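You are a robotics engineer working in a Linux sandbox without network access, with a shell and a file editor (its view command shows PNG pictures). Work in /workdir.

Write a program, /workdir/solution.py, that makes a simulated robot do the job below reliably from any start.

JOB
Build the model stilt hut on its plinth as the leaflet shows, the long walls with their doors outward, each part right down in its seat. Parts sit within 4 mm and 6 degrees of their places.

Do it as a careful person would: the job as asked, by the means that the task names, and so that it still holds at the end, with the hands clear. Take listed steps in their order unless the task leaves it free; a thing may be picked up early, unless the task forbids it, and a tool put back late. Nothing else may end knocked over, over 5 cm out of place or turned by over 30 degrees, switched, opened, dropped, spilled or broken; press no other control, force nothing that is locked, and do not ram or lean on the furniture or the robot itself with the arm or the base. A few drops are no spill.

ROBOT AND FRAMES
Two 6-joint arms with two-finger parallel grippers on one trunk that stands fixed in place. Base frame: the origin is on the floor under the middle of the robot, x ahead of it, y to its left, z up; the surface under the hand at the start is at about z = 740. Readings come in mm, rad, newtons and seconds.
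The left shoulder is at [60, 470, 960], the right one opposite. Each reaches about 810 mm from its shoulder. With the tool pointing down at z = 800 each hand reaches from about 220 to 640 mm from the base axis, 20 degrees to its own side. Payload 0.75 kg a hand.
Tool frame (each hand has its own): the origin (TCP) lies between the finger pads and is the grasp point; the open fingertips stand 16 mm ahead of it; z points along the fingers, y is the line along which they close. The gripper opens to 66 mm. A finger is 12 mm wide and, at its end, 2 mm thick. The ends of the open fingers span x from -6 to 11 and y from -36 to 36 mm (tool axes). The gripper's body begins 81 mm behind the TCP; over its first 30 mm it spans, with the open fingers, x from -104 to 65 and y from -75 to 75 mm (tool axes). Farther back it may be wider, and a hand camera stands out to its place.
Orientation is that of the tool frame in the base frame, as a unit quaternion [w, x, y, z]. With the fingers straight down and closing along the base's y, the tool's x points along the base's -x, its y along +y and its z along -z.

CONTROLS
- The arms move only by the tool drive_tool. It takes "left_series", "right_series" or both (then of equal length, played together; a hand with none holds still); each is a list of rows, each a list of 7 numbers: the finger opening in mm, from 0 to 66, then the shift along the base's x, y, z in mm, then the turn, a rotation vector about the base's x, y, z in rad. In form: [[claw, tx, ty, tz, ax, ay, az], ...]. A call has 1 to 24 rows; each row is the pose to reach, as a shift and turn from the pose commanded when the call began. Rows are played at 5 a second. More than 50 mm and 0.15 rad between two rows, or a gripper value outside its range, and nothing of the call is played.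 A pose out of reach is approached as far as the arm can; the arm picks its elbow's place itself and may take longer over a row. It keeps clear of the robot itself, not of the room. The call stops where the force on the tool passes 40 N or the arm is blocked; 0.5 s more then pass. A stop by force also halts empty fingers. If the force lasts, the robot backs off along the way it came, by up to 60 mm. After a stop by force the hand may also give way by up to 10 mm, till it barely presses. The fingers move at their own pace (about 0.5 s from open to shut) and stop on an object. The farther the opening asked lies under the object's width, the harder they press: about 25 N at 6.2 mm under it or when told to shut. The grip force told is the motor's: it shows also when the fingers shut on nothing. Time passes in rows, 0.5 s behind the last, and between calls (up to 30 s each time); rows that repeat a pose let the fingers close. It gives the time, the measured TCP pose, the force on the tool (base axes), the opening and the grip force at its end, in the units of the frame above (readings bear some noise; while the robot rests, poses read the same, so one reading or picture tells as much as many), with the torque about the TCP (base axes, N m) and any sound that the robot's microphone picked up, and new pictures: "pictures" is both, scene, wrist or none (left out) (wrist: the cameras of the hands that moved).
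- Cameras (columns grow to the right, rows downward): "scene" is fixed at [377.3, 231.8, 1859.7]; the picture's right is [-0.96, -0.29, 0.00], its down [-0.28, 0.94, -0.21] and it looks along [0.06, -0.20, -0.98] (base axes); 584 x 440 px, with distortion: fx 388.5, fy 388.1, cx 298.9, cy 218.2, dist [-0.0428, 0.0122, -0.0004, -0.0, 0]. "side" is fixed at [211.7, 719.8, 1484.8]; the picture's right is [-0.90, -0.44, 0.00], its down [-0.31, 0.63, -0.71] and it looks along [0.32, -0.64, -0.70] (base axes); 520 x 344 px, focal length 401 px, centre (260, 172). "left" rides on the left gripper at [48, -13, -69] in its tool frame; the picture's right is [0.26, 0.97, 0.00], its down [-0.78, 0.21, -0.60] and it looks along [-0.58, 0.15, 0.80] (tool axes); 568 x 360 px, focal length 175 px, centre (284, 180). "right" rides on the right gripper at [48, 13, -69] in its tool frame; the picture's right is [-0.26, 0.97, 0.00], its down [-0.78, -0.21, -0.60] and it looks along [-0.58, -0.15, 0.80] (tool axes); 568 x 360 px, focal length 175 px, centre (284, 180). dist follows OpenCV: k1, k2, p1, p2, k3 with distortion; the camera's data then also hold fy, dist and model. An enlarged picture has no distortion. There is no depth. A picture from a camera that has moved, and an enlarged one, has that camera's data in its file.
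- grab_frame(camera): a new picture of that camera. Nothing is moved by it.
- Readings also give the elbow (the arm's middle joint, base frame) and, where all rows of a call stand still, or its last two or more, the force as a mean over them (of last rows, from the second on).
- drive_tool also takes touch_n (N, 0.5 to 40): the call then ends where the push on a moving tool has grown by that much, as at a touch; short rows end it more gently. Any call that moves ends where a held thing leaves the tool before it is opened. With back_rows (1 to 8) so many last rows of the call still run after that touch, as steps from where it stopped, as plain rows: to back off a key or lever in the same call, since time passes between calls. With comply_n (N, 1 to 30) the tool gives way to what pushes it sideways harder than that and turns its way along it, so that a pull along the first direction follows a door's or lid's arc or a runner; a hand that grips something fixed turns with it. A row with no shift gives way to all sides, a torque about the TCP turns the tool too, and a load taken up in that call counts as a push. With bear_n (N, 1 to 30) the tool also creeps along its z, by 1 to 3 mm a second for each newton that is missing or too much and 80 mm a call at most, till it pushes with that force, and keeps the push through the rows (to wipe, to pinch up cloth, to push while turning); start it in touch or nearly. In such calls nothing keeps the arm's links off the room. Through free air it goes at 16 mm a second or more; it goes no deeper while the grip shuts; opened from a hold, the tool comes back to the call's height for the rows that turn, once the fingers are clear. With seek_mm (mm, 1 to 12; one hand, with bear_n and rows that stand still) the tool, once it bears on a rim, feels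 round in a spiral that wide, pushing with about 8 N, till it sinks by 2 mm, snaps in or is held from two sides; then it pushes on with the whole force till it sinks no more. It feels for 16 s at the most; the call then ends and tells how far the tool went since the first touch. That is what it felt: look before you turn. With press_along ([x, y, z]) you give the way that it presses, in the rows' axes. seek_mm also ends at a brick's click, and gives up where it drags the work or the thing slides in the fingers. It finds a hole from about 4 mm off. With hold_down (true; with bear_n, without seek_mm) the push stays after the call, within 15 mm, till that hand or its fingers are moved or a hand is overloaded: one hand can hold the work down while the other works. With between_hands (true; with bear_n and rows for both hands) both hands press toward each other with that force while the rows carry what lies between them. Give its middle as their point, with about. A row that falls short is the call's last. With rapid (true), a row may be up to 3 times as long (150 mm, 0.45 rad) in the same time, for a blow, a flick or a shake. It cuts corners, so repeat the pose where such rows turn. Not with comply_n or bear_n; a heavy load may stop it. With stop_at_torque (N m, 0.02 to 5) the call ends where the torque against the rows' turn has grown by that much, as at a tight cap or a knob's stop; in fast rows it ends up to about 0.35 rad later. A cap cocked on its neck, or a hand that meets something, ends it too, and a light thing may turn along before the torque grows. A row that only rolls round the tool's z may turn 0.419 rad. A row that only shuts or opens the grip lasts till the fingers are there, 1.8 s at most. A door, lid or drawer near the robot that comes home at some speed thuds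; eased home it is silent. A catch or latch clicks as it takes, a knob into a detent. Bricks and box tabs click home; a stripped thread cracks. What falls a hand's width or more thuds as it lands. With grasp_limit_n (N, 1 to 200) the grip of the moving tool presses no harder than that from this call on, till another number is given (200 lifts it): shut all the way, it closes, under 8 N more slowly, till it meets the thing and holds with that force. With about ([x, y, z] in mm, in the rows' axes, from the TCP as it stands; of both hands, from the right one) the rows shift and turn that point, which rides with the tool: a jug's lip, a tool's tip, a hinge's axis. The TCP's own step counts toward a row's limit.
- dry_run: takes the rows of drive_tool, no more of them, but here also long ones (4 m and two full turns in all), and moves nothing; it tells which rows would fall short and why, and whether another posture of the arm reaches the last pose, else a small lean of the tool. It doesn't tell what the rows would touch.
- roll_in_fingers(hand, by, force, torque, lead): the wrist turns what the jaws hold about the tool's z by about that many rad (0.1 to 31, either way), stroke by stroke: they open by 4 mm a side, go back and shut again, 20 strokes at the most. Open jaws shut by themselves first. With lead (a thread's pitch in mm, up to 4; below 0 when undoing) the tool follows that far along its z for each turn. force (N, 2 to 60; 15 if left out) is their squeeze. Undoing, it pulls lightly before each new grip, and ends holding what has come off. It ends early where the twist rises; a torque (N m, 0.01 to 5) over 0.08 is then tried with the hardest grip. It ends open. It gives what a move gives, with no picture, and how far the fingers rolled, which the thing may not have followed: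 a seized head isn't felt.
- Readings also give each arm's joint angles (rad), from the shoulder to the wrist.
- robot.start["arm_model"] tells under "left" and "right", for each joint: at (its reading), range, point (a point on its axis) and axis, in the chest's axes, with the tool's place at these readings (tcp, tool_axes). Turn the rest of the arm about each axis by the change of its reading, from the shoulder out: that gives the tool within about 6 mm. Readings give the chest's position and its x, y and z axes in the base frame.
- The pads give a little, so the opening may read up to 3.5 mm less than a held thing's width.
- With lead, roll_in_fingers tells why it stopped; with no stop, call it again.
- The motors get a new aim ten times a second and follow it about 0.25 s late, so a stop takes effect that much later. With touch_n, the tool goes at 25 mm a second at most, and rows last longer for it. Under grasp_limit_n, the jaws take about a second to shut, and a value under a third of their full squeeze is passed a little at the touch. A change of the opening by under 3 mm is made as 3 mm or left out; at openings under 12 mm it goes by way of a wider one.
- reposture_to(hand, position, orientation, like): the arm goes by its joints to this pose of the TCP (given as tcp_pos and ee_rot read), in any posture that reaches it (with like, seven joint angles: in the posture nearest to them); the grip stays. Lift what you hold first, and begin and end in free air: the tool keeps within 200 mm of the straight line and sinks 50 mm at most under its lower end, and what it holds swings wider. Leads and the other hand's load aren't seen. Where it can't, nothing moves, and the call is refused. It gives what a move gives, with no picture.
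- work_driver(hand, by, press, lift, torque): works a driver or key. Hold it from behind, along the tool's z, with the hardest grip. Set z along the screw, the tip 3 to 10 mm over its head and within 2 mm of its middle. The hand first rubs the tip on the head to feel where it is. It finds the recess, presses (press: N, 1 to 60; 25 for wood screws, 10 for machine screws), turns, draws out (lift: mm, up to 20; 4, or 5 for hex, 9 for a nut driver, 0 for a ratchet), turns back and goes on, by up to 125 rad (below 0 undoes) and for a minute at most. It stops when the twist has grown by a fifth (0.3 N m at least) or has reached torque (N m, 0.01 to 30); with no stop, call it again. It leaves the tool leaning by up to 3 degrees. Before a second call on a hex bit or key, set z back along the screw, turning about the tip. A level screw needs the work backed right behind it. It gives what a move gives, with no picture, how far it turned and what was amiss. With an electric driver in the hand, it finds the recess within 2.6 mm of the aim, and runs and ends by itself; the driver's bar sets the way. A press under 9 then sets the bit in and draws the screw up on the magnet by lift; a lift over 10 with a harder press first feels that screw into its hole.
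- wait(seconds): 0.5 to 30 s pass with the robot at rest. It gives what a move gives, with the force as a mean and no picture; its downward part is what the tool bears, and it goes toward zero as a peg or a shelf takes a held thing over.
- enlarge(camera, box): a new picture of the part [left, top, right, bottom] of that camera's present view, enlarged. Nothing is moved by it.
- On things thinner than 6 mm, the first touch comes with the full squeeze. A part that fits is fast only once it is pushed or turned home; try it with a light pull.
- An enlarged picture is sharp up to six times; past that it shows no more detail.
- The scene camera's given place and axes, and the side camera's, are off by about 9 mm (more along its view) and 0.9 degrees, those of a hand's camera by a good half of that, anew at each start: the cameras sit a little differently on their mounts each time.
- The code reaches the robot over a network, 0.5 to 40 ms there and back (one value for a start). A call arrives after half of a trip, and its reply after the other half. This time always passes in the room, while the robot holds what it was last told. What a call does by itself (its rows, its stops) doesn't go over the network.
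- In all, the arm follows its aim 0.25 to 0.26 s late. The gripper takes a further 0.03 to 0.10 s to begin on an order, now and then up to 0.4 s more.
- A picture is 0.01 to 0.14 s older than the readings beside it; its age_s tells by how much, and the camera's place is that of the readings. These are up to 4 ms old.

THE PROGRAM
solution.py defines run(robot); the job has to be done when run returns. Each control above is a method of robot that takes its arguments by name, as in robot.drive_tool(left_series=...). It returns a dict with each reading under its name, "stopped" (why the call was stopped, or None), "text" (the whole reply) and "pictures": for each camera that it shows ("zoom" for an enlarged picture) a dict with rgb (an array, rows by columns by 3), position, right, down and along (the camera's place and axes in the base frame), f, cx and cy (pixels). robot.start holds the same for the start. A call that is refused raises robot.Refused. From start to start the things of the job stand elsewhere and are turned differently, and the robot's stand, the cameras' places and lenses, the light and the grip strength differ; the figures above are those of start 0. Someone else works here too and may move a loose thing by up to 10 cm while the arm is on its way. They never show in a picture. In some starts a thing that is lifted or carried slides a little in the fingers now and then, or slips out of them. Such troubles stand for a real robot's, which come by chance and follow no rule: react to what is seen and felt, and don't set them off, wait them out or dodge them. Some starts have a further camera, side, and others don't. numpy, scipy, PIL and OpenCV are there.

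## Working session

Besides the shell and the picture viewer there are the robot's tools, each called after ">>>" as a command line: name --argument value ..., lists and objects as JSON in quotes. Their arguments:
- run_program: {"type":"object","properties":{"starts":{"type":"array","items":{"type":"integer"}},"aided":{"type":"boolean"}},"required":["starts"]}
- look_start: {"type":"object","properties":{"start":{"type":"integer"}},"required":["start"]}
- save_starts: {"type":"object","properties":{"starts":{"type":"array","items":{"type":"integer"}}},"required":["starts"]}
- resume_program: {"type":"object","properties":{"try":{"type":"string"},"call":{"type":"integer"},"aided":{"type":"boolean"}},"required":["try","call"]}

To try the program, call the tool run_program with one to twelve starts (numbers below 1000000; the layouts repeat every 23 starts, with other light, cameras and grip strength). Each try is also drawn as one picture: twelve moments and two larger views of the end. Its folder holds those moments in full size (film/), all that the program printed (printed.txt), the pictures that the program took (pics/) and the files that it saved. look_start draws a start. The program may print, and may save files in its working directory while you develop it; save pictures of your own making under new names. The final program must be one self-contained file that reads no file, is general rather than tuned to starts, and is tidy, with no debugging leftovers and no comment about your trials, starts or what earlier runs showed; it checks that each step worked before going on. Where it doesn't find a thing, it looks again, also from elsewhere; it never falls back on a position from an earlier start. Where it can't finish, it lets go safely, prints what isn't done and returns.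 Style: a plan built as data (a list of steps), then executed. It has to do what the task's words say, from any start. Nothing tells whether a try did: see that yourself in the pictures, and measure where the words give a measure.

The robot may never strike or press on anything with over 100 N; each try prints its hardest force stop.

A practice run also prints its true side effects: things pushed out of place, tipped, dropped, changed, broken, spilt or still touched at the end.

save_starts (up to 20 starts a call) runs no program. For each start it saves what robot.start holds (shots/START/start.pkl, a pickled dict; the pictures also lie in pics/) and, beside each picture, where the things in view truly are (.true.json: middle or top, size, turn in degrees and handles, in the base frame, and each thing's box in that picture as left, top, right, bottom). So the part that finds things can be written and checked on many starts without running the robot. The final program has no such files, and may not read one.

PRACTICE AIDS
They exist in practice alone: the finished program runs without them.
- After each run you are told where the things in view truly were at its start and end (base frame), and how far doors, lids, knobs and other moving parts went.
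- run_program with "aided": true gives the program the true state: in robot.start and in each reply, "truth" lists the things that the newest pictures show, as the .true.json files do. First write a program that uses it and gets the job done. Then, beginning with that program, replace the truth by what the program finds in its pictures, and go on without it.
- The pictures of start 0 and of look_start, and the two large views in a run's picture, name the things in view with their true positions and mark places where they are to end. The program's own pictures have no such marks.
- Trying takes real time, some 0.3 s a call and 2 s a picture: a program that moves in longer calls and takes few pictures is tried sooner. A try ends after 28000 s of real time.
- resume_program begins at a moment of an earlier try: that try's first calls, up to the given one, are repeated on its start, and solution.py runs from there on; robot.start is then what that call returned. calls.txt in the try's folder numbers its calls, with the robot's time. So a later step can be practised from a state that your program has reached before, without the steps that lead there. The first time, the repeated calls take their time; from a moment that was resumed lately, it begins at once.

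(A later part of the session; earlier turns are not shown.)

```bash
cd /workdir && cat dev/m3_kit.py dev/m6_arm.py
```

```text
from m2_solid import *
# ---------------------------------------------------------------- the kit (mm; each part stands on z = 0)

TABLE_Z = 740.0
PLINTH_TOP, SOCKET_DEPTH = 24.1, 18.0
HUT_X, HUT_Y = -4.5, 27.5
SPAN, HALF_BAY, RAIL_X = 42.1, 28.6, 79.3
STILT_TOP, BEAM_TOP, DECK_TOP, WALL_TOP = 66.0, 13.7, 7.7, 49.8
FLAG_SOCKET = (-87.6, -80.8)
BOAT_PEGS, STAIR_PEGS = [(39.9, -70.6), (71.9, -70.6)], [(-24.6, -42.7), (-24.6, -70.8)]
STAIRS_AT = (-24.6, -62.8)
BOTH = (-1, 1)


def peg(x, y, foot, top):
    return turned(x, y, [(foot, 8.0), (top - 2.3, 8.0), (top, 5.3)], "peg")


def hole(x, y, z, diameter):
    return patch(circle(x, y, diameter), z + 0.02, "hole")


def plinth_solids():
    shore = [(110, 12.5), (83.2, -0.1), (57.2, -32.5), (13.45, -44.8), (-6, -73.2), (0.8, -102.5)]
    sockets = [(HUT_X + i * SPAN, HUT_Y + j * SPAN) for i in BOTH for j in BOTH] + [FLAG_SOCKET]
    return ([box(-110, 110, -102.5, 102.5, 0, PLINTH_TOP, "sand")]
            + [patch([(110, -102.5)] + bay, PLINTH_TOP, "water") for bay in (shore[:3], shore[2:])]
            + [hole(x, y, PLINTH_TOP, 14.5) for x, y in sockets]
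            + [peg(x, y, PLINTH_TOP, PLINTH_TOP + 7) for x, y in BOAT_PEGS + STAIR_PEGS])


def stilt_solids():
    return [turned(0, 0, [(0, 11.2), (2.3, 13.9), (STILT_TOP, 13.9)], "dark"), peg(0, 0, STILT_TOP, 77)]


def beam_solids():
    return ([box(-8.95, 8.95, -56.6, 56.6, 0, BEAM_TOP, "dark")] + [hole(0, s * SPAN, BEAM_TOP, 8.7) for s in BOTH]
            + [peg(0, s * HALF_BAY, BEAM_TOP, 29.4) for s in BOTH])


def deck_solids():
    return ([box(-88.2, 88.2, -28.15, 28.15, 0, DECK_TOP, "deck")] + [hole(s * SPAN, 0, DECK_TOP, 8.7) for s in BOTH]
            + [peg(s * RAIL_X, 0, DECK_TOP, 15.05) for s in BOTH])


def wall_solids():
    face = 7.05
    solids = [box(-53.9, 53.9, -face, face, 0, WALL_TOP, "wall"),
              panel(1, -face, -9.8, 9.8, 0.4, 39.4, "white"), panel(1, -face, -7.4, 7.4, 0.4, 36.9, "frame", 2)]
    for s in BOTH:
        solids += [peg(s * HALF_BAY, 0, WALL_TOP, 57.3),
                   box(s * 30.7, s * 34.4, face, 10.55, 0, 46, "rib"), box(s * 49.85, s * 53.3, face, 10.55, 0, 46, "rib"),
                   panel(1, -face, s * 18.4, s * 45.5, 17.1, 37.8, "frame"),
                   panel(1, -face, s * 24.7, s * 39.15, 17.1, 37.8, "white", 2),
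                   panel(1, -face, s * 26.6, s * 37.25, 19.0, 35.9, "pane", 3)]
    return solids


def end_solids():
    return [box(-6.95, 6.95, -20.65, 20.65, 0, 49, "white")] + [panel(0, s * 6.95, -9, 9, 17.2, 37.3, "frame") for s in BOTH]


def railing_solids():
    posts = [box(-2.25, 2.25, y - 2.25, y + 2.25, 7.6, 24.1, "white") for y in (0, 17.1, -17.1, 40.3, -40.3, 52.4, -52.4)]
    return ([box(-8, 8, -55, 55, 0, 7.6, "white"), box(-5.85, 5.85, -55, 55, 24.1, 31.8, "white")]
            + [hole(0, s * HALF_BAY, 7.6, 8.7) for s in BOTH] + posts)


def roof_solids():
    gable = [(-47.2, 0), (47.2, 0), (47.2, 8.7), (6.8, 33.9), (-6.8, 33.9), (-47.2, 8.7)]
    return [Solid([[(s * 27.85, y, z) for y, z in gable] for s in BOTH], "red"), box(-27.6, 27.6, -6.8, 6.8, 33.9, 44.4, "red")]


def boat_solids():
    side = [(1, 0), (0.74, 0.68), (0.44, 1), (-0.44, 1), (-0.74, 0.68)]
    hull = [(s * 45.9 * a, s * 13 * b) for s in BOTH for a, b in side]
    return [Solid([ring(hull, 0), ring(hull, 14.1)], "blue", round_=True), box(-13.8, 13.8, -7.8, 7.8, 14.1, 23.2, "white")]


def stairs_solids():
    return [box(-15, 15, -30.2 + 8.66 * i, 30.2, 9.87 * i, 9.87 * (i + 1), "deck") for i in range(7)]


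def flag_solids():
    pennant = Solid([[(-3, s, 93.4), (-3, s, 109), (-29.9, s, 101.2)] for s in BOTH], "green")
    return [turned(0, 0, [(0, 11.2), (2.3, 13.8), (60.6, 13.8), (68.9, 6.6)], "white"), turned(0, 0, [(68.9, 6.6), (111.9, 6.6)], "white"), pennant]


def rack_solids():
    return [box(-110.25, 110.25, -22.05, 22.05, 0, 17.7, "rack")] + [hole(46 * i, 0, 17.7, 15.7) for i in range(-2, 3)]


def leaflet_solids():
    board = [(0, 2.5), (3, 0.5), (153, 259), (150, 261)]
    return [Solid([[(x, s * 212, z) for x, z in board] for s in BOTH], "paper")]


def table_solids():
    return [box(-300, 300, -600, 600, -25, 0, "table")]


SHAPES = {name: Shape(make()) for name, make in dict(
    plinth=plinth_solids, rack=rack_solids, stilt=stilt_solids, beam=beam_solids, deck=deck_solids, wall=wall_solids,
    end=end_solids, railing=railing_solids, roof=roof_solids, boat=boat_solids, stairs=stairs_solids,
    flag=flag_solids, leaflet=leaflet_solids, table=table_solids).items()}
TWOFOLD = {"rack", "stilt", "beam", "deck", "end", "railing", "roof", "boat"}
KIT = dict(deck=2, roof=2, beam=2, wall=2, stairs=1, boat=1, railing=2, end=2, flag=1, stilt=4)
RACK_FLOOR = 4.0
SIDES, ENDS, TOP = [(1, 0, 0), (-1, 0, 0)], [(0, 1, 0), (0, -1, 0)], [(0, 0, 1)]
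OTHER_FACES = dict(
    stilt=SIDES[:1], flag=[(math.cos(a * DEG), math.sin(a * DEG), 0) for a in (-101, -54, 0, 54, 101)], beam=SIDES + ENDS,
    deck=[(0, 0.3, 1)], wall=ENDS + SIDES, end=SIDES + ENDS + TOP, railing=SIDES + ENDS + TOP, boat=ENDS + TOP,
    roof=SIDES + [(0, 1, 1), (0, -1, 1)], stairs=SIDES + [(0, 1, 0), (0, -1, 1)])


def resting(shape, down):
    """The pose in which a shape rests on the table, on the firm face of its hull that looks most nearly this way."""
    normals, offsets = shape.hull[:, :3], shape.hull[:, 3]
    feet = shape.centre - normals * (normals @ shape.centre + offsets)[:, None]
    firm = shape.hull[(feet @ normals.T + offsets).max(1) < 0.01]
    face = firm[np.argmax(firm[:, :3] @ down)]
    return pose((0, 0, TABLE_Z - face[3]), Rotation.align_vectors([-UP], [face[:3]])[0].as_matrix())


STANDING = upright(0, 0, TABLE_Z)
RESTS = {kind: [STANDING] + [resting(SHAPES[kind], down) for down in faces] for kind, faces in OTHER_FACES.items()}


class Seat:
    """A part's place on the plinth, how deep it sinks into it, and the seats that guide it at points (x, y)."""

    def __init__(self, label, kind, x, y, z, depth, guides=(), yaw=0.0):
        self.label, self.kind, self.depth, self.guides = label, kind, depth, guides
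        self.place, self.part, self.spare = upright(x, y, z, yaw), None, min(depth - 4.5, 38.0)
        self.tippy = kind == "railing"
        self.top = max(s.corners[:, 2].max() for s in SHAPES[kind].solids if (s.corners[:, :2].min(0) * s.corners[:, :2].max(0) < 0).all())
        turns = 24 if kind == "stilt" else 2 if kind in TWOFOLD else 1
        self.variants = [self.place @ upright(0, 0, 0, 2 * math.pi * i / turns) for i in range(turns)]


def leaflet_stages():
    """The seats, grouped and ordered as the leaflet's steps."""
    across, along = {-1: "left", 1: "right"}, {-1: "front", 1: "back"}
    foot = PLINTH_TOP - SOCKET_DEPTH
    floor = foot + STILT_TOP + BEAM_TOP + DECK_TOP
    at = lambda x, y: (HUT_X + x, HUT_Y + y)
    stilts = {(i, j): Seat(f"{along[j]} {across[i]} stilt", "stilt", *at(i * SPAN, j * SPAN), foot, SOCKET_DEPTH)
              for i in BOTH for j in BOTH}
    beams = {i: Seat(f"{across[i]} beam", "beam", *at(i * SPAN, 0), foot + STILT_TOP, 11.0,
                     [(stilts[i, j], at(i * SPAN, j * SPAN)) for j in BOTH]) for i in BOTH}
    on_beams = lambda j: [(beams[i], at(i * SPAN, j * HALF_BAY)) for i in BOTH]
    decks = {j: Seat(f"{along[j]} deck board", "deck", *at(0, j * HALF_BAY), floor - DECK_TOP, 15.7, on_beams(j)) for j in BOTH}
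    walls = {j: Seat(f"{along[j]} long wall", "wall", *at(0, j * HALF_BAY), floor, 8.0, on_beams(j), (j + 1) * math.pi / 2)
             for j in BOTH}
    between = lambda guides, x: [(guides[j], at(x, j * HALF_BAY)) for j in BOTH]
    ends = [Seat(f"{across[i]} end wall", "end", *at(i * SPAN, 0), floor, WALL_TOP, between(walls, i * SPAN)) for i in BOTH]
    railings = [Seat(f"{across[i]} railing", "railing", *at(i * RAIL_X, 0), floor, 7.35, between(decks, i * RAIL_X)) for i in BOTH]
    roofs = [Seat(f"{across[i]} roof half", "roof", *at(i * HALF_BAY, 0), floor + WALL_TOP, 7.5, between(walls, i * HALF_BAY))
             for i in BOTH]
    yard = [Seat("boat", "boat", *np.mean(BOAT_PEGS, 0), PLINTH_TOP, 7.0), Seat("stairs", "stairs", *STAIRS_AT, PLINTH_TOP, 7.0)]
    flag = [Seat("flagpole", "flag", *FLAG_SOCKET, foot, SOCKET_DEPTH)]
    return [list(stilts.values()), list(beams.values()), list(decks.values()), list(walls.values()), ends, railings, roofs, yard, flag]


CLEARING = Shape([box(-110, 110, -110, 110, -110, 110, "table", drawn=False)])
PLATFORM = Body("platform", Shape([box(-300, 195, -620, 620, 700, 838, "black", drawn=False)]), np.eye(4))


class Relief:
    """The height of all that stands on the table, on a grid of millimetres."""

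    def __init__(self, bodies, low=(100, -760), size=(880, 1520)):
        self.low, self.grown = np.array(low), {0: np.full(size, TABLE_Z, np.float32)}
        for body in bodies:
            world = body.world
            for solid in body.shape.solids:
                if not solid.paint:
                    self.raise_by(solid, world)

    def raise_by(self, solid, world):
        corners, height = apply(world, solid.corners)[:, :2] - self.low, self.grown[0]
        first, last = (np.clip(np.rint(c), 0, height.shape).astype(int) for c in (corners.min(0), corners.max(0) + 1))
        x, y = np.meshgrid(*(np.arange(a, b, dtype=np.float32) + c for a, b, c in zip(first, last, self.low)), indexing="ij")
        top, bottom = np.full(x.shape, np.inf), np.full(x.shape, -np.inf)
        for normal, offset in zip(solid.normals @ world[:3, :3].T, solid.offsets):
            level = (offset + normal @ world[:3, 3] - normal[0] * x - normal[1] * y) / math.copysign(max(abs(normal[2]), 1e-6), normal[2])
            top, bottom = (np.minimum(top, level), bottom) if math.copysign(1, normal[2]) > 0 else (top, np.maximum(bottom, level))
        cells = height[first[0]:last[0], first[1]:last[1]]
        cells[top >= bottom] = np.maximum(cells, top)[top >= bottom]

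    def heights(self, points, margin):
        """The greatest height within a margin round each point."""
        pitch = 1 if margin < 9 else 4
        if margin not in self.grown:
            cells = cv2.dilate(self.grown[0], np.ones((pitch, pitch)))[pitch // 2::pitch, pitch // 2::pitch]
            self.grown[margin] = cv2.dilate(cells, cv2.getStructuringElement(cv2.MORPH_ELLIPSE, (2 * (margin // pitch) + 1,) * 2))
        height = self.grown[margin]
        x, y = (np.clip(((points[..., i] - self.low[i] + 0.5) / pitch).astype(np.int32), 0, height.shape[i] - 1) for i in (0, 1))
        return height[x, y]

    def lift(self, points, margin, over):
        """By how much each cloud of points has to rise to keep a margin sideways and another one upward."""
        return (self.heights(points, margin) + over - points[..., 2]).max(-1)
from m5_find import *
# ---------------------------------------------------------------- one arm

UPPER_ARM, FOREARM, HAND_LENGTH = np.array([59.4, 0, 300]), 300.1, 199.9
LOWEST = np.array([-3.05, -1.815, 0.46, -3.05, -1.83, -3.05])
HIGHEST = np.array([3.05, 1.22, 3.1, 3.05, 2.2, 3.05])
WIDEST = 66.0
STIFFNESS = np.array([43.0, 265, 227, 10, 37, 10.4])


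def finger_shape(side):
    mirrored = lambda outline, z: [(x, side * y, z) for x, y in outline]
    tip = mirrored(rectangle(-2.6, 7.3, 0.2, 1.75), 16)
    root = [(-16.1, 3.8), (15.9, 2.0), (15.5, 19.2), (-13.3, 19.2)]
    behind = [mirrored(rectangle(-18, 18, 0, 22), -22), mirrored(rectangle(-26, 26, 0, 42), -81)]
    return Shape([Solid([tip, mirrored(root, -24)], "black", round_=True), Solid(behind, "black", drawn=False)])


class Kinematics:
    """Joint angles to tool poses and back, in the frame of the shoulder."""

    def __init__(self, side):
        self.sign = -side

    def links(self, q):
        s = self.sign
        upper = rot_z(s * q[0]) @ rot_y(q[1])
        fore = upper @ rot_y(q[2])
        wrist = fore @ rot_z(s * q[3])
        tool = wrist @ rot_y(q[4]) @ rot_z(s * q[5])
        elbow = upper @ UPPER_ARM
        centre = elbow + FOREARM * fore[:, 2]
        axes = np.array([s * UP, upper[:, 1], upper[:, 1], s * fore[:, 2], wrist[:, 1], s * tool[:, 2]])
        return pose(centre + HAND_LENGTH * tool[:, 2], tool), axes, np.array([0 * UP, 0 * UP, elbow, centre, centre, centre])

    def forward(self, q):
        return self.links(q)[0]

    def jacobian(self, q):
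        tool, axes, pivots = self.links(q)
        return np.vstack([np.cross(axes, tool[:3, 3] - pivots).T, axes.T])

    def backward(self, tools):
        """Joint angles for tool poses (... x 4 x 4); out of reach, the elbow's lies under its range."""
        centre = tools[..., :3, 3] - HAND_LENGTH * tools[..., :3, 2]
        upper, crook = norm(UPPER_ARM), math.atan2(UPPER_ARM[0], UPPER_ARM[2])
        cosine = (np.square(centre).sum(-1) - upper ** 2 - FOREARM ** 2) / (2 * upper * FOREARM)
        bend = np.arccos(np.clip(cosine, -1, 1))
        swing = np.arctan2(centre[..., 1], centre[..., 0])
        lift = (np.arctan2(np.hypot(centre[..., 0], centre[..., 1]), centre[..., 2])
                - np.arctan2(FOREARM * np.sin(bend), upper + FOREARM * np.cos(bend)) - crook)
        c, s, pitch = np.cos(swing), np.sin(swing), lift + bend + crook
        fore = np.stack([np.stack([c * np.cos(pitch), s * np.cos(pitch), -np.sin(pitch)], -1), np.stack([-s, c, 0 * c], -1),
                         np.stack([c * np.sin(pitch), s * np.sin(pitch), np.cos(pitch)], -1)], -2)
        w = fore @ tools[..., :3, :3]
        return np.stack([self.sign * swing, lift, bend + crook, self.sign * np.arctan2(w[..., 1, 2], w[..., 0, 2]),
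                         np.arccos(np.clip(w[..., 2, 2], -1, 1)), self.sign * np.arctan2(w[..., 2, 1], -w[..., 2, 0])], -1)


class Calibration:
    """The true joint zeros, shoulder pose and camera mount, fitted to where the hand camera saw itself."""

    SPREAD = np.r_[[0.008] * 3, [0.03] * 3, 14, 14, 1.5, 0.005, 0.005, 0.009, [5.0] * 3, [0.007] * 3]

    def __init__(self, kinematics, shoulder, mount):
        self.kinematics, self.given_shoulder, self.given_mount = kinematics, shoulder, mount
        self.sightings, self.covariance = [], np.diag(self.SPREAD ** 2)
        self.adopt(np.zeros(18))

    def adopt(self, errors):
        self.errors, self.zero = errors, errors[:6]
        self.shoulder, self.mount = self.given_shoulder @ nudge(errors[6:12]), self.given_mount @ nudge(errors[12:])

    def tool(self, q):
        return self.shoulder @ self.kinematics.forward(q + self.zero)

    def joints(self, tools):
        return self.kinematics.backward(inverse(self.shoulder) @ tools) - self.zero

    def camera(self, q):
        """The camera's pose and how its twist depends on the errors; for q None, its pose on the tool."""
        if q is None:
            return self.mount, np.eye(18)[12:]
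        tool, axes, pivots = self.kinematics.links(q + self.zero)
        camera = tool @ self.mount
        turning = lambda axes, pivots: np.c_[np.cross(axes, camera[:3, 3] - pivots) @ camera[:3, :3], axes @ camera[:3, :3]]
        slope = np.vstack([turning(axes, pivots), np.c_[camera[:3, :3], np.zeros((3, 3))], turning(np.eye(3), 0), np.eye(6)])
        return self.shoulder @ camera, slope.T

    def doubt(self, q):
        slope = self.camera(q)[1]
        return slope @ self.covariance @ slope.T

    def learn(self, q, seen, covariance):
        self.sightings = self.sightings[:8] + self.sightings[8:][-40:] + [(q, seen, np.linalg.inv(covariance))]
        for rounds in range(3):
            information = np.diag(self.SPREAD ** -2.0)
            pull = -information @ self.errors
            for q, seen, weight in self.sightings:
                camera, slope = self.camera(q)
                miss = twist_between(camera, seen)
                weight = weight / (1 + miss @ weight @ miss / 20 * (rounds > 0))
                information, pull = information + slope.T @ weight @ slope, pull + slope.T @ weight @ miss
            self.covariance = np.linalg.inv(information)
            self.adopt(self.errors + self.covariance @ pull)


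class Slack:
    """How far each joint's command has to lead it, either way, before it moves: six middles and six half widths."""

    JERK = np.array([0.0018, 0.0013, 0.0018, 0.0016, 0.0014, 0.0018])

    def __init__(self):
        self.state = np.array([0, -0.015, -0.005, 0, -0.002, 0, 0.003, 0.012, 0.007, 0.003, 0.004, 0.003])
        self.covariance = np.diag([0.006 ** 2] * 6 + [0.003 ** 2] * 6)

    def lead(self, ways):
        return self.state[:6] + ways * np.maximum(self.state[6:], 0.001)

    def leads(self, ways, present):
        """The leads that move joints these ways; the others keep their present ones, short of moving."""
        return np.where(ways, self.lead(ways), np.clip(present, self.lead(-0.85), self.lead(0.85)))

    def loosen(self, jacobian, change):
        """Grows the doubt with a change of the commands: loads vary, and the point that the motors aim at wanders."""
        aim, turn = np.linalg.inv(jacobian)[:, :3], norm(change[:5])
        self.covariance[:6, :6] += aim @ aim.T * min(0.045 * norm(jacobian[:3] @ change), 2.0)
        self.covariance += np.diag([0.0003 ** 2 + (0.005 * turn) ** 2] * 6 + [0.0001 ** 2 + (0.0015 * turn) ** 2] * 6)

    def learn(self, ways, lag, moved):
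        """Takes in by how much the joints lagged behind their commands at the end of a move."""
        went = abs(moved) > 0.0013
        ways = np.where(went, np.sign(moved), ways)
        for j in sorted(np.flatnonzero(ways), key=lambda j: not went[j]):
            row = np.eye(12)[j] + ways[j] * np.eye(12)[6 + j]
            miss = lag[j] - row @ self.state
            if went[j] or miss * ways[j] > 0:
                gain = self.covariance @ row / (row @ self.covariance @ row + self.JERK[j] ** 2)
                self.state += gain * miss
                self.covariance -= went[j] * np.outer(gain, row @ self.covariance)


class Arm:
    def __init__(self, robot, name):
        self.robot, self.name, self.side = robot, name, 1 if name == "left" else -1
        self.kinematics, self.slack = Kinematics(self.side), Slack()
        self.shoulder = pose((60, 470 * self.side, 960))
        self.command, self.opening = self.read_pose(robot.start), WIDEST
        mount = inverse(self.command) @ camera_pose(robot.start["pictures"][name])
        self.truth = Calibration(self.kinematics, self.shoulder, mount)
        self.hand, self.bias = Frame(np.eye(4)), np.eye(4)
        self.camera = Frame(mount, self.hand)
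        self.fingers = [Body("finger", finger_shape(s), np.eye(4), self.hand) for s in BOTH]
        self.read(robot.start)

    def read_pose(self, reply):
        w, x, y, z = reply[self.name + "_ee_rot"]
        return pose(reply[self.name + "_tcp_pos"], Rotation.from_quat([x, y, z, w]).as_matrix())

    def read(self, reply):
        """Takes the joint angles from a reply, refined by the finer reading of the tool's place."""
        q = np.delete(reply[self.name + "_joint angles"], 2)
        miss = gap_between(self.shoulder @ self.kinematics.forward(q), self.read_pose(reply))
        weight = 1 / np.array([0.1] * 3 + [0.0013] * 3)
        slope = self.kinematics.jacobian(q) * weight[:, None]
        self.q = q + np.linalg.solve(slope.T @ slope + np.eye(6) / 0.0007 ** 2, slope.T @ (miss * weight))
        self.width, self.reply = reply[self.name + "_grip_width"], reply
        self.update()

    def update(self):
        self.hand.local, self.camera.local = self.truth.tool(self.q) @ self.bias, self.truth.mount
        for side, finger in zip(BOTH, self.fingers):
            finger.local = pose((0, side * self.width / 2, 0))

    def joints(self, tools):
        return self.truth.joints(tools @ inverse(self.bias))

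    @property
    def commanded(self):
        return self.kinematics.backward(inverse(self.shoulder) @ self.command)

    def send(self, commands, **options):
        """Plays joint commands as rows, with more rows between those that lie too far apart."""
        tools, last = [], self.commanded
        self.slack.loosen(self.kinematics.jacobian(commands[-1]), commands[-1] - last)
        for q in commands:
            gap = gap_between(self.kinematics.forward(last), self.kinematics.forward(q))
            count = math.ceil(max(norm(gap[:3]) / 44, norm(gap[3:]) / 0.13, 0.1))
            tools += [self.shoulder @ self.kinematics.forward(step) for step in np.linspace(last, q, count + 1)[1:]]
            last = q
        while tools:
            batch, tools = tools[:24], tools[24:]
            rows = [[float(self.opening), *map(float, gap_between(self.command, tool))] for tool in batch]
            reply = self.robot.drive_tool(**{self.name + "_series": rows}, **options)
            self.read(reply)
            self.command = batch[-1]
            if reply["stopped"]:
                self.command = self.read_pose(reply)
                return reply["stopped"]
        return None

    def follow(self, path, learn=True, hold=0):
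        """Moves through joint angles, each joint's command leading it by its slack."""
        start, at, ways, present, commands = self.q, self.q, np.zeros(6), self.commanded - self.q, []
        for q in path:
            moving = abs(q - at) > 0.0007
            ways, at = np.where(moving, np.sign(q - at), ways), np.where(moving, q, at)
            commands.append(q + self.slack.leads(ways, present))
        stopped = self.send(commands + [commands[-1]] * hold)
        if learn and not stopped:
            self.slack.learn(ways, commands[-1] - self.q, self.q - start if len(path) < 5 else ways)
        return stopped

    def creep(self, goal, point, care, learn=True):
        """One short step toward a pose, by only those joints whose jerk costs less than it gains; care weighs the misses."""
        now, slope = self.hand.world, self.kinematics.jacobian(self.q + self.truth.zero)
        slope[:3] += np.cross(slope[3:].T, now[:3, :3] @ point).T
        miss = np.r_[apply(goal, point) - apply(now, point), gap_between(now, goal)[3:]] * care
        slope, present, options = slope * care[:, None], self.commanded - self.q, []
        for used in itertools.product((0, 1), repeat=6):
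            step = np.linalg.lstsq(slope * used, miss, rcond=None)[0] * used
            crossing = self.slack.leads(np.sign(step), present) - present
            jerks = used * (np.square(self.slack.JERK) + np.square(0.2 * crossing))
            options.append((np.square(miss - slope @ step).sum() + np.square(slope).sum(0) @ jerks, step))
        step = min(options, key=lambda option: option[0])[1]
        return self.follow([self.q + step], learn) if step.any() else None

    def repost(self, q):
        """Goes to a posture by the robot's own means, after which the commanded pose is known exactly."""
        tool = self.shoulder @ self.kinematics.forward(q)
        x, y, z, w = Rotation.from_matrix(tool[:3, :3]).as_quat()
        self.read(self.robot.reposture_to(hand=self.name, position=tool[:3, 3].tolist(), orientation=[w, x, y, z],
                                          like=np.insert(q, 2, 0).tolist()))
        self.command = tool
```

```bash
cd /workdir && cat dev/m4_vision.py
```

```text
from m2_solid import *
# ---------------------------------------------------------------- fitting shapes to pictures

DARK_LEVEL = 20.0
PALETTE = np.array(list(COLOURS.values()), float)


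class Shot:
    """A picture without distortion and the frame of the camera that took it."""

    def __init__(self, picture, frame):
        self.frame, self.rgb = frame, picture["rgb"]
        self.f, self.centre = picture["f"], np.array([picture["cx"], picture["cy"]]) - 0.5
        self.size = np.array(self.rgb.shape[1::-1])
        self.slopes = {}

    def pixels(self, points):
        """Pixels of points given in the camera's own axes."""
        return self.centre + self.f * points[..., :2] / np.maximum(points[..., 2:], 1e-3)

    def project(self, points):
        return self.pixels(apply(inverse(self.frame.world), points))

    def rays(self, pixels):
        return np.c_[(pixels - self.centre) / self.f, np.ones(len(pixels))]

    def on_level(self, pixels, z):
        camera = self.frame.world
        rays = self.rays(np.atleast_2d(pixels)) @ camera[:3, :3].T
        return camera[:3, 3] + rays * ((z - camera[2, 3]) / rays[:, 2])[:, None]

    def holds(self, pixels, margin=0.0):
        return ((pixels >= margin) & (pixels <= self.size - 1 - margin)).all(-1)

    def slope(self, blur):
        """The change of tone along the columns and along the rows, and the brightness."""
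        if blur not in self.slopes:
            soft = cv2.GaussianBlur(self.rgb.astype(np.float32), (0, 0), blur) + DARK_LEVEL
            gain = (1.2 + 2.0 * blur) / 8
            self.slopes[blur] = [cv2.Sobel(soft, -1, dx, 1 - dx, scale=gain) / soft for dx in (1, 0)]
            self.slopes[blur].append(cv2.cvtColor(soft, cv2.COLOR_RGB2GRAY))
        return self.slopes[blur]


def look_up(image, pixels):
    grid = pixels.astype(np.float32)
    return cv2.remap(image, grid[..., 0], grid[..., 1], cv2.INTER_LINEAR, borderMode=cv2.BORDER_CONSTANT)


class Hits:
    """What the rays through some pixels meet first."""

    def __init__(self, shot, bodies, pixels):
        count, camera = len(pixels), shot.frame.world
        rays = shot.rays(pixels)
        heading = unit(rays)
        self.depth, self.normal = np.full(count, np.inf), np.zeros((count, 3))
        self.body, self.solid, self.material = (np.full(count, UNKNOWN) for _ in range(3))
        self.round, self.drawn = np.zeros(count, bool), np.ones(count, bool)
        for b, body in enumerate(bodies):
            world = body.world
            eye = inverse(world) @ camera
            near = self.toward(heading @ eye[:3, :3].T, eye[:3, 3], body.shape)
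            if not len(near):
                continue
            local = rays[near] @ eye[:3, :3].T
            local_heading = unit(local)
            for s, solid in enumerate(body.shape.solids):
                some = self.toward(local_heading, eye[:3, 3], solid)
                if not len(some):
                    continue
                rate = local[some] @ solid.normals.T
                at = (solid.offsets - solid.normals @ eye[:3, 3]) / np.where(abs(rate) < 1e-12, 1e-12, rate)
                entries = np.where(rate < 0, at, -np.inf)
                face, entry = entries.argmax(1), entries.max(1)
                hit = (entry > 0) & (entry < np.where(rate >= 0, at, np.inf).min(1)) & (entry < self.depth[near[some]])
                rows = near[some[hit]]
                self.depth[rows], self.body[rows], self.solid[rows] = entry[hit], b, s
                self.material[rows], self.round[rows], self.drawn[rows] = solid.material, solid.round, bool(solid.edges)
                self.normal[rows] = solid.normals[face[hit]] @ world[:3, :3].T
        light = 0.63 + 0.37 * self.normal[:, 2]
        self.tone = np.log(PALETTE[self.material] * light[:, None] + DARK_LEVEL)

    @staticmethod
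    def toward(heading, eye, thing):
        way = thing.middle - eye
        clear = way @ way - thing.radius ** 2
        return np.flatnonzero(heading @ way > math.sqrt(clear)) if clear > 0 else np.arange(len(heading))


class Outline:
    """Points on the visible edges of some bodies, with the change of tone expected across each."""

    def __init__(self, shot, bodies, others=(), spacing=4.0):
        self.shot, self.bodies = shot, list(bodies)
        camera = shot.frame.world
        columns = [self.sample(b, body, camera, spacing) for b, body in enumerate(self.bodies) if body.shape.drawn]
        body, solid, piece, along, local, seen, across = (np.concatenate(c) for c in zip(*columns))
        pixel, count = shot.pixels(seen), len(body)
        hits = Hits(shot, self.bodies + [o for o in others if o not in self.bodies],
                    np.vstack([pixel - 1.5 * across, pixel + 1.5 * across]))
        a, b = slice(0, count), slice(count, None)
        slack = 0.6 + 8 * seen[:, 2] / shot.f
        own = [(hits.body[i] == body) & (hits.solid[i] == solid) for i in (a, b)]
        hidden = [~mine & (hits.depth[i] < seen[:, 2] - slack) for mine, i in zip(own, (a, b))]
        alike = hits.material[a] == hits.material[b]
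        flush = ((hits.normal[a] * hits.normal[b]).sum(1) > 0.9) & alike
        keep = (own[0] | own[1]) & ~hidden[0] & ~hidden[1] & ~flush & hits.drawn[a] & hits.drawn[b]
        known = (hits.material[a] != UNKNOWN) & (hits.material[b] != UNKNOWN)
        change = hits.tone[b] - hits.tone[a]
        colour = np.log(PALETTE[hits.material[b]] / PALETTE[hits.material[a]])
        contrast = np.maximum(3 * np.linalg.norm(colour - colour.mean(1, keepdims=True), axis=1),
                              np.minimum(np.linalg.norm(change, axis=1), np.linalg.norm(colour, axis=1)))
        signed = known & ~alike & (contrast > 0.7)
        keep &= ~(known & (np.maximum(PALETTE[hits.material[a], 0], PALETTE[hits.material[b], 0]) < 80) & (hits.body[a] != hits.body[b]))
        self.body, self.piece, self.along, self.local = body[keep], piece[keep], along[keep], local[keep]
        self.seen, self.pixel, self.across = seen[keep], pixel[keep], across[keep]
        self.change, self.signed = change[keep], signed[keep]
        self.weight = np.where(signed, 1.0, np.where(alike, 0.4, 0.6))[keep]

    def sample(self, index, body, camera, spacing):
        shape, shot = body.shape, self.shot
        view = inverse(camera) @ body.world
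        way = inverse(view)[:3, 3] - shape.start
        left, right = (way * shape.left).sum(1) > 0, (way * shape.right).sum(1) > 0
        pieces = np.flatnonzero(np.where(shape.soft, left != right, left | right))
        first, last = apply(view, shape.start[pieces]), apply(view, shape.start[pieces] + shape.step[pieces])
        p, q = shot.pixels(first), shot.pixels(last)
        inside = (first[:, 2] > 8) & (last[:, 2] > 8) & (shot.holds(p) | shot.holds(q))
        pieces, run = pieces[inside], (q - p)[inside]
        length = np.linalg.norm(run, axis=1)
        ends = np.cumsum(length)
        marks = np.arange(spacing / 2, ends[-1] if len(ends) else 0, spacing)
        which = np.searchsorted(ends, marks)
        along = 1 - (ends[which] - marks) / length[which]
        piece = pieces[which]
        local = shape.start[piece] + along[:, None] * shape.step[piece]
        seen = apply(view, local)
        across = unit(run[which])[:, ::-1] * (1, -1)
        keep = shot.holds(shot.pixels(seen), 3)
        return [c[keep] for c in (np.full(len(piece), index), shape.owner[piece], piece, along, local, seen, across)]

    def motion(self, free):
        """How each point moves in the picture with the twists of the free frames: points x 2 x twists."""
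        camera, count = self.shot.frame.world, len(self.body)
        x, y, z = self.seen.T
        lens = self.shot.f / z[:, None, None] * np.stack([np.c_[np.ones(count), np.zeros(count), -x / z],
                                                          np.c_[np.zeros(count), np.ones(count), -y / z]], 1)
        out = np.zeros((count, 2, 6 * len(free)))
        for i, frame in enumerate(free):
            sign = np.array([int(b.rides_on(frame)) - int(self.shot.frame.rides_on(frame)) for b in self.bodies])
            rows = np.flatnonzero(sign[self.body])
            if len(rows):
                view = inverse(frame.world) @ camera
                shift = sign[self.body[rows], None, None] * lens[rows] @ view[:3, :3].T
                out[rows, :, 6 * i:6 * i + 3] = shift
                out[rows, :, 6 * i + 3:6 * i + 6] = np.cross(apply(view, self.seen[rows])[:, None], shift)
        return out

    def response(self, pixels, blur, rows=slice(None)):
        """How much the picture at these pixels (points x tries x 2) looks like each point's edge."""
        by_column, by_row, _ = self.shot.slope(blur)
        across = self.across[rows, None].astype(np.float32)
        step = look_up(by_column, pixels), look_up(by_row, pixels)
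        change = step[0] * across[..., :1] + step[1] * across[..., 1:]
        askew = step[0] * across[..., 1:] - step[1] * across[..., :1]
        size2 = np.einsum("ijk,ijk->ij", change, change) + 1e-9
        size = np.sqrt(size2) * (size2 / (size2 + np.einsum("ijk,ijk->ij", askew, askew))) ** 2
        stress = lambda c: c - 0.6 * c.mean(-1, keepdims=True)
        stressed = stress(change)
        match = np.einsum("ijk,ik->ij", stressed, unit(stress(self.change[rows])).astype(np.float32))
        match /= np.sqrt(np.einsum("ijk,ijk->ij", stressed, stressed)) + 1e-9
        return size * np.where(self.signed[rows, None], np.clip(0.35 + 0.75 * match, 0, 1) ** 2, 1.0)

    def find_edges(self, reach):
        """Notes the likeliest edges across each point, within reach pixels."""
        offsets = np.arange(-reach - 1, reach + 2, dtype=float)
        self.offset, self.strength = np.zeros((len(self.body), 3)), np.zeros((len(self.body), 3))
        if not len(self.body):
            return
        pixels = self.pixel[:, None] + offsets[:, None] * self.across[:, None]
        relative = self.response(pixels, 0.9)
        step = relative * look_up(self.shot.slope(0.9)[2], pixels)
        before, at, after = step[:, :-2], step[:, 1:-1], step[:, 2:]
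        peaks = np.where((at > before) & (at >= after), relative[:, 1:-1], 0)
        best = np.argsort(-peaks, axis=1)[:, :3]
        before, at, after, peaks = (np.take_along_axis(v, best, 1) for v in (before, at, after, peaks))
        between = 0.5 * (after - before) / (2 * at - before - after + 1e-9)
        self.offset = offsets[1:-1][best] + np.clip(between, -0.5, 0.5)
        self.strength = saturate(peaks) * np.sqrt(peaks / (peaks[:, :1] + 1e-9))


def saturate(response):
    return response ** 2 / (response ** 2 + 0.1 ** 2)


class Fit:
    """Moves the free frames (frame: covariance of its present pose) till the bodies' edges lie on the pictures'."""

    NOISE = 2.5

    def __init__(self, views, free, others=(), spacing=4.0):
        self.views, self.others, self.spacing = views, list(others), spacing
        self.free = list(free)
        self.origin = [f.local.copy() for f in self.free]
        self.prior = np.zeros((6 * len(free),) * 2)
        for i, frame in enumerate(self.free):
            self.prior[6 * i:6 * i + 6, 6 * i:6 * i + 6] = np.linalg.inv(free[frame])
        self.information, self.outlines = self.prior, []

    def moved(self):
        return np.concatenate([twist_between(o, f.local) for o, f in zip(self.origin, self.free)] + [[]])

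    def move(self, twists):
        for frame, twist in zip(self.free, twists.reshape(-1, 6)):
            frame.local = frame.local @ nudge(twist)

    def trace(self, spacing):
        outlines = [Outline(shot, bodies, self.others, spacing) for shot, bodies in self.views]
        return [o for o in outlines if len(o.body)]

    def search(self, blurs=(6.0, 3.0), tries=700, points=260):
        """Tries many poses drawn from the prior, drawing nearer to the best ones."""
        random = np.random.default_rng(0)
        outlines = self.trace(2 * self.spacing)
        total = sum(len(o.body) for o in outlines)
        if total < 10:
            return self
        rows = [np.flatnonzero(random.random(len(o.body)) < points * o.weight / (0.7 * total)) for o in outlines]
        sets = [(o, r, o.motion(self.free)[r]) for o, r in zip(outlines, rows) if len(r)]
        root, moved = np.linalg.cholesky(np.linalg.inv(self.prior)), self.moved()
        mean, cover = np.linalg.solve(root, moved), np.eye(len(root))
        for blur in np.repeat(blurs, 3):
            draws = random.multivariate_normal(mean, cover, tries, method="cholesky")
            draws[0] = mean
            twists = draws @ root.T - moved
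            score = -0.002 * points * np.square(draws).sum(1)
            for o, r, motion in sets:
                pixels = o.pixel[r, None] + (motion @ twists.T).transpose(0, 2, 1)
                response = o.response(pixels, float(blur), r)
                score += o.weight[r] @ (response / (response + 0.25))
            best = draws[np.argsort(-score)[:tries // 20]]
            mean, cover = best[:tries // 100].mean(0), 0.85 * np.cov(best.T) + 0.15 * cover
        self.move(root @ mean - moved)
        return self

    def settle(self, reaches=(10, 4)):
        """Pulls the edges onto the nearest like edges of the pictures, ever more choosily."""
        for reach in reaches:
            self.outlines = self.trace(self.spacing)
            if not self.outlines:
                break
            for o in self.outlines:
                o.find_edges(reach)
            slope = np.vstack([np.einsum("ij,ijk->ik", o.across, o.motion(self.free)) for o in self.outlines])
            offset, strength, weight = (np.concatenate([getattr(o, a) for o in self.outlines])
                                        for a in ("offset", "strength", "weight"))
            moved, twists = self.moved(), np.zeros(slope.shape[1])
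            for width in np.geomspace(max(reach / 2, 1.0), max(reach / 8, 0.9), 9):
                error = offset - (slope @ twists)[:, None]
                belief = strength * np.exp(-0.5 * (error / width) ** 2)
                belief *= (weight / (belief.sum(1) + 0.15) / self.NOISE ** 2)[:, None]
                self.information = self.prior + slope.T @ (slope * belief.sum(1)[:, None])
                twists = np.linalg.solve(self.information, slope.T @ (belief * offset).sum(1) - self.prior @ moved)
            self.move(twists)
            error = offset - (slope @ twists)[:, None]
            found = np.minimum(1, 1.25 * (strength * np.exp(-0.5 * (error / 1.3) ** 2)).max(1))
            for o, part in zip(self.outlines, np.split(found, np.cumsum([len(o.body) for o in self.outlines]))):
                o.found = part
        return self

    def support(self, *bodies):
        """The share of these bodies' edges that the pictures show, and the number of points behind it."""
        found = total = 0.0
        for o in self.outlines:
            weight = o.weight ** 2 * np.array([b in bodies for b in o.bodies])[o.body]
            found, total = found + weight @ o.found, total + weight.sum()
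        return found / (total + 1e-9), total

    def covariance(self, frame):
        i = 6 * self.free.index(frame)
        return np.linalg.inv(self.information)[i:i + 6, i:i + 6]

    def evidence(self, frame, floor):
        """The pose of a free frame and its covariance as the pictures alone give them, no surer than the floor."""
        i = 6 * self.free.index(frame)
        both, prior = np.linalg.inv(self.covariance(frame)), self.prior[i:i + 6, i:i + 6]
        covariance = np.linalg.inv(both - 0.999 * prior)
        return frame.local @ nudge(covariance @ prior @ self.moved()[i:i + 6] * 0.999), covariance + floor
```

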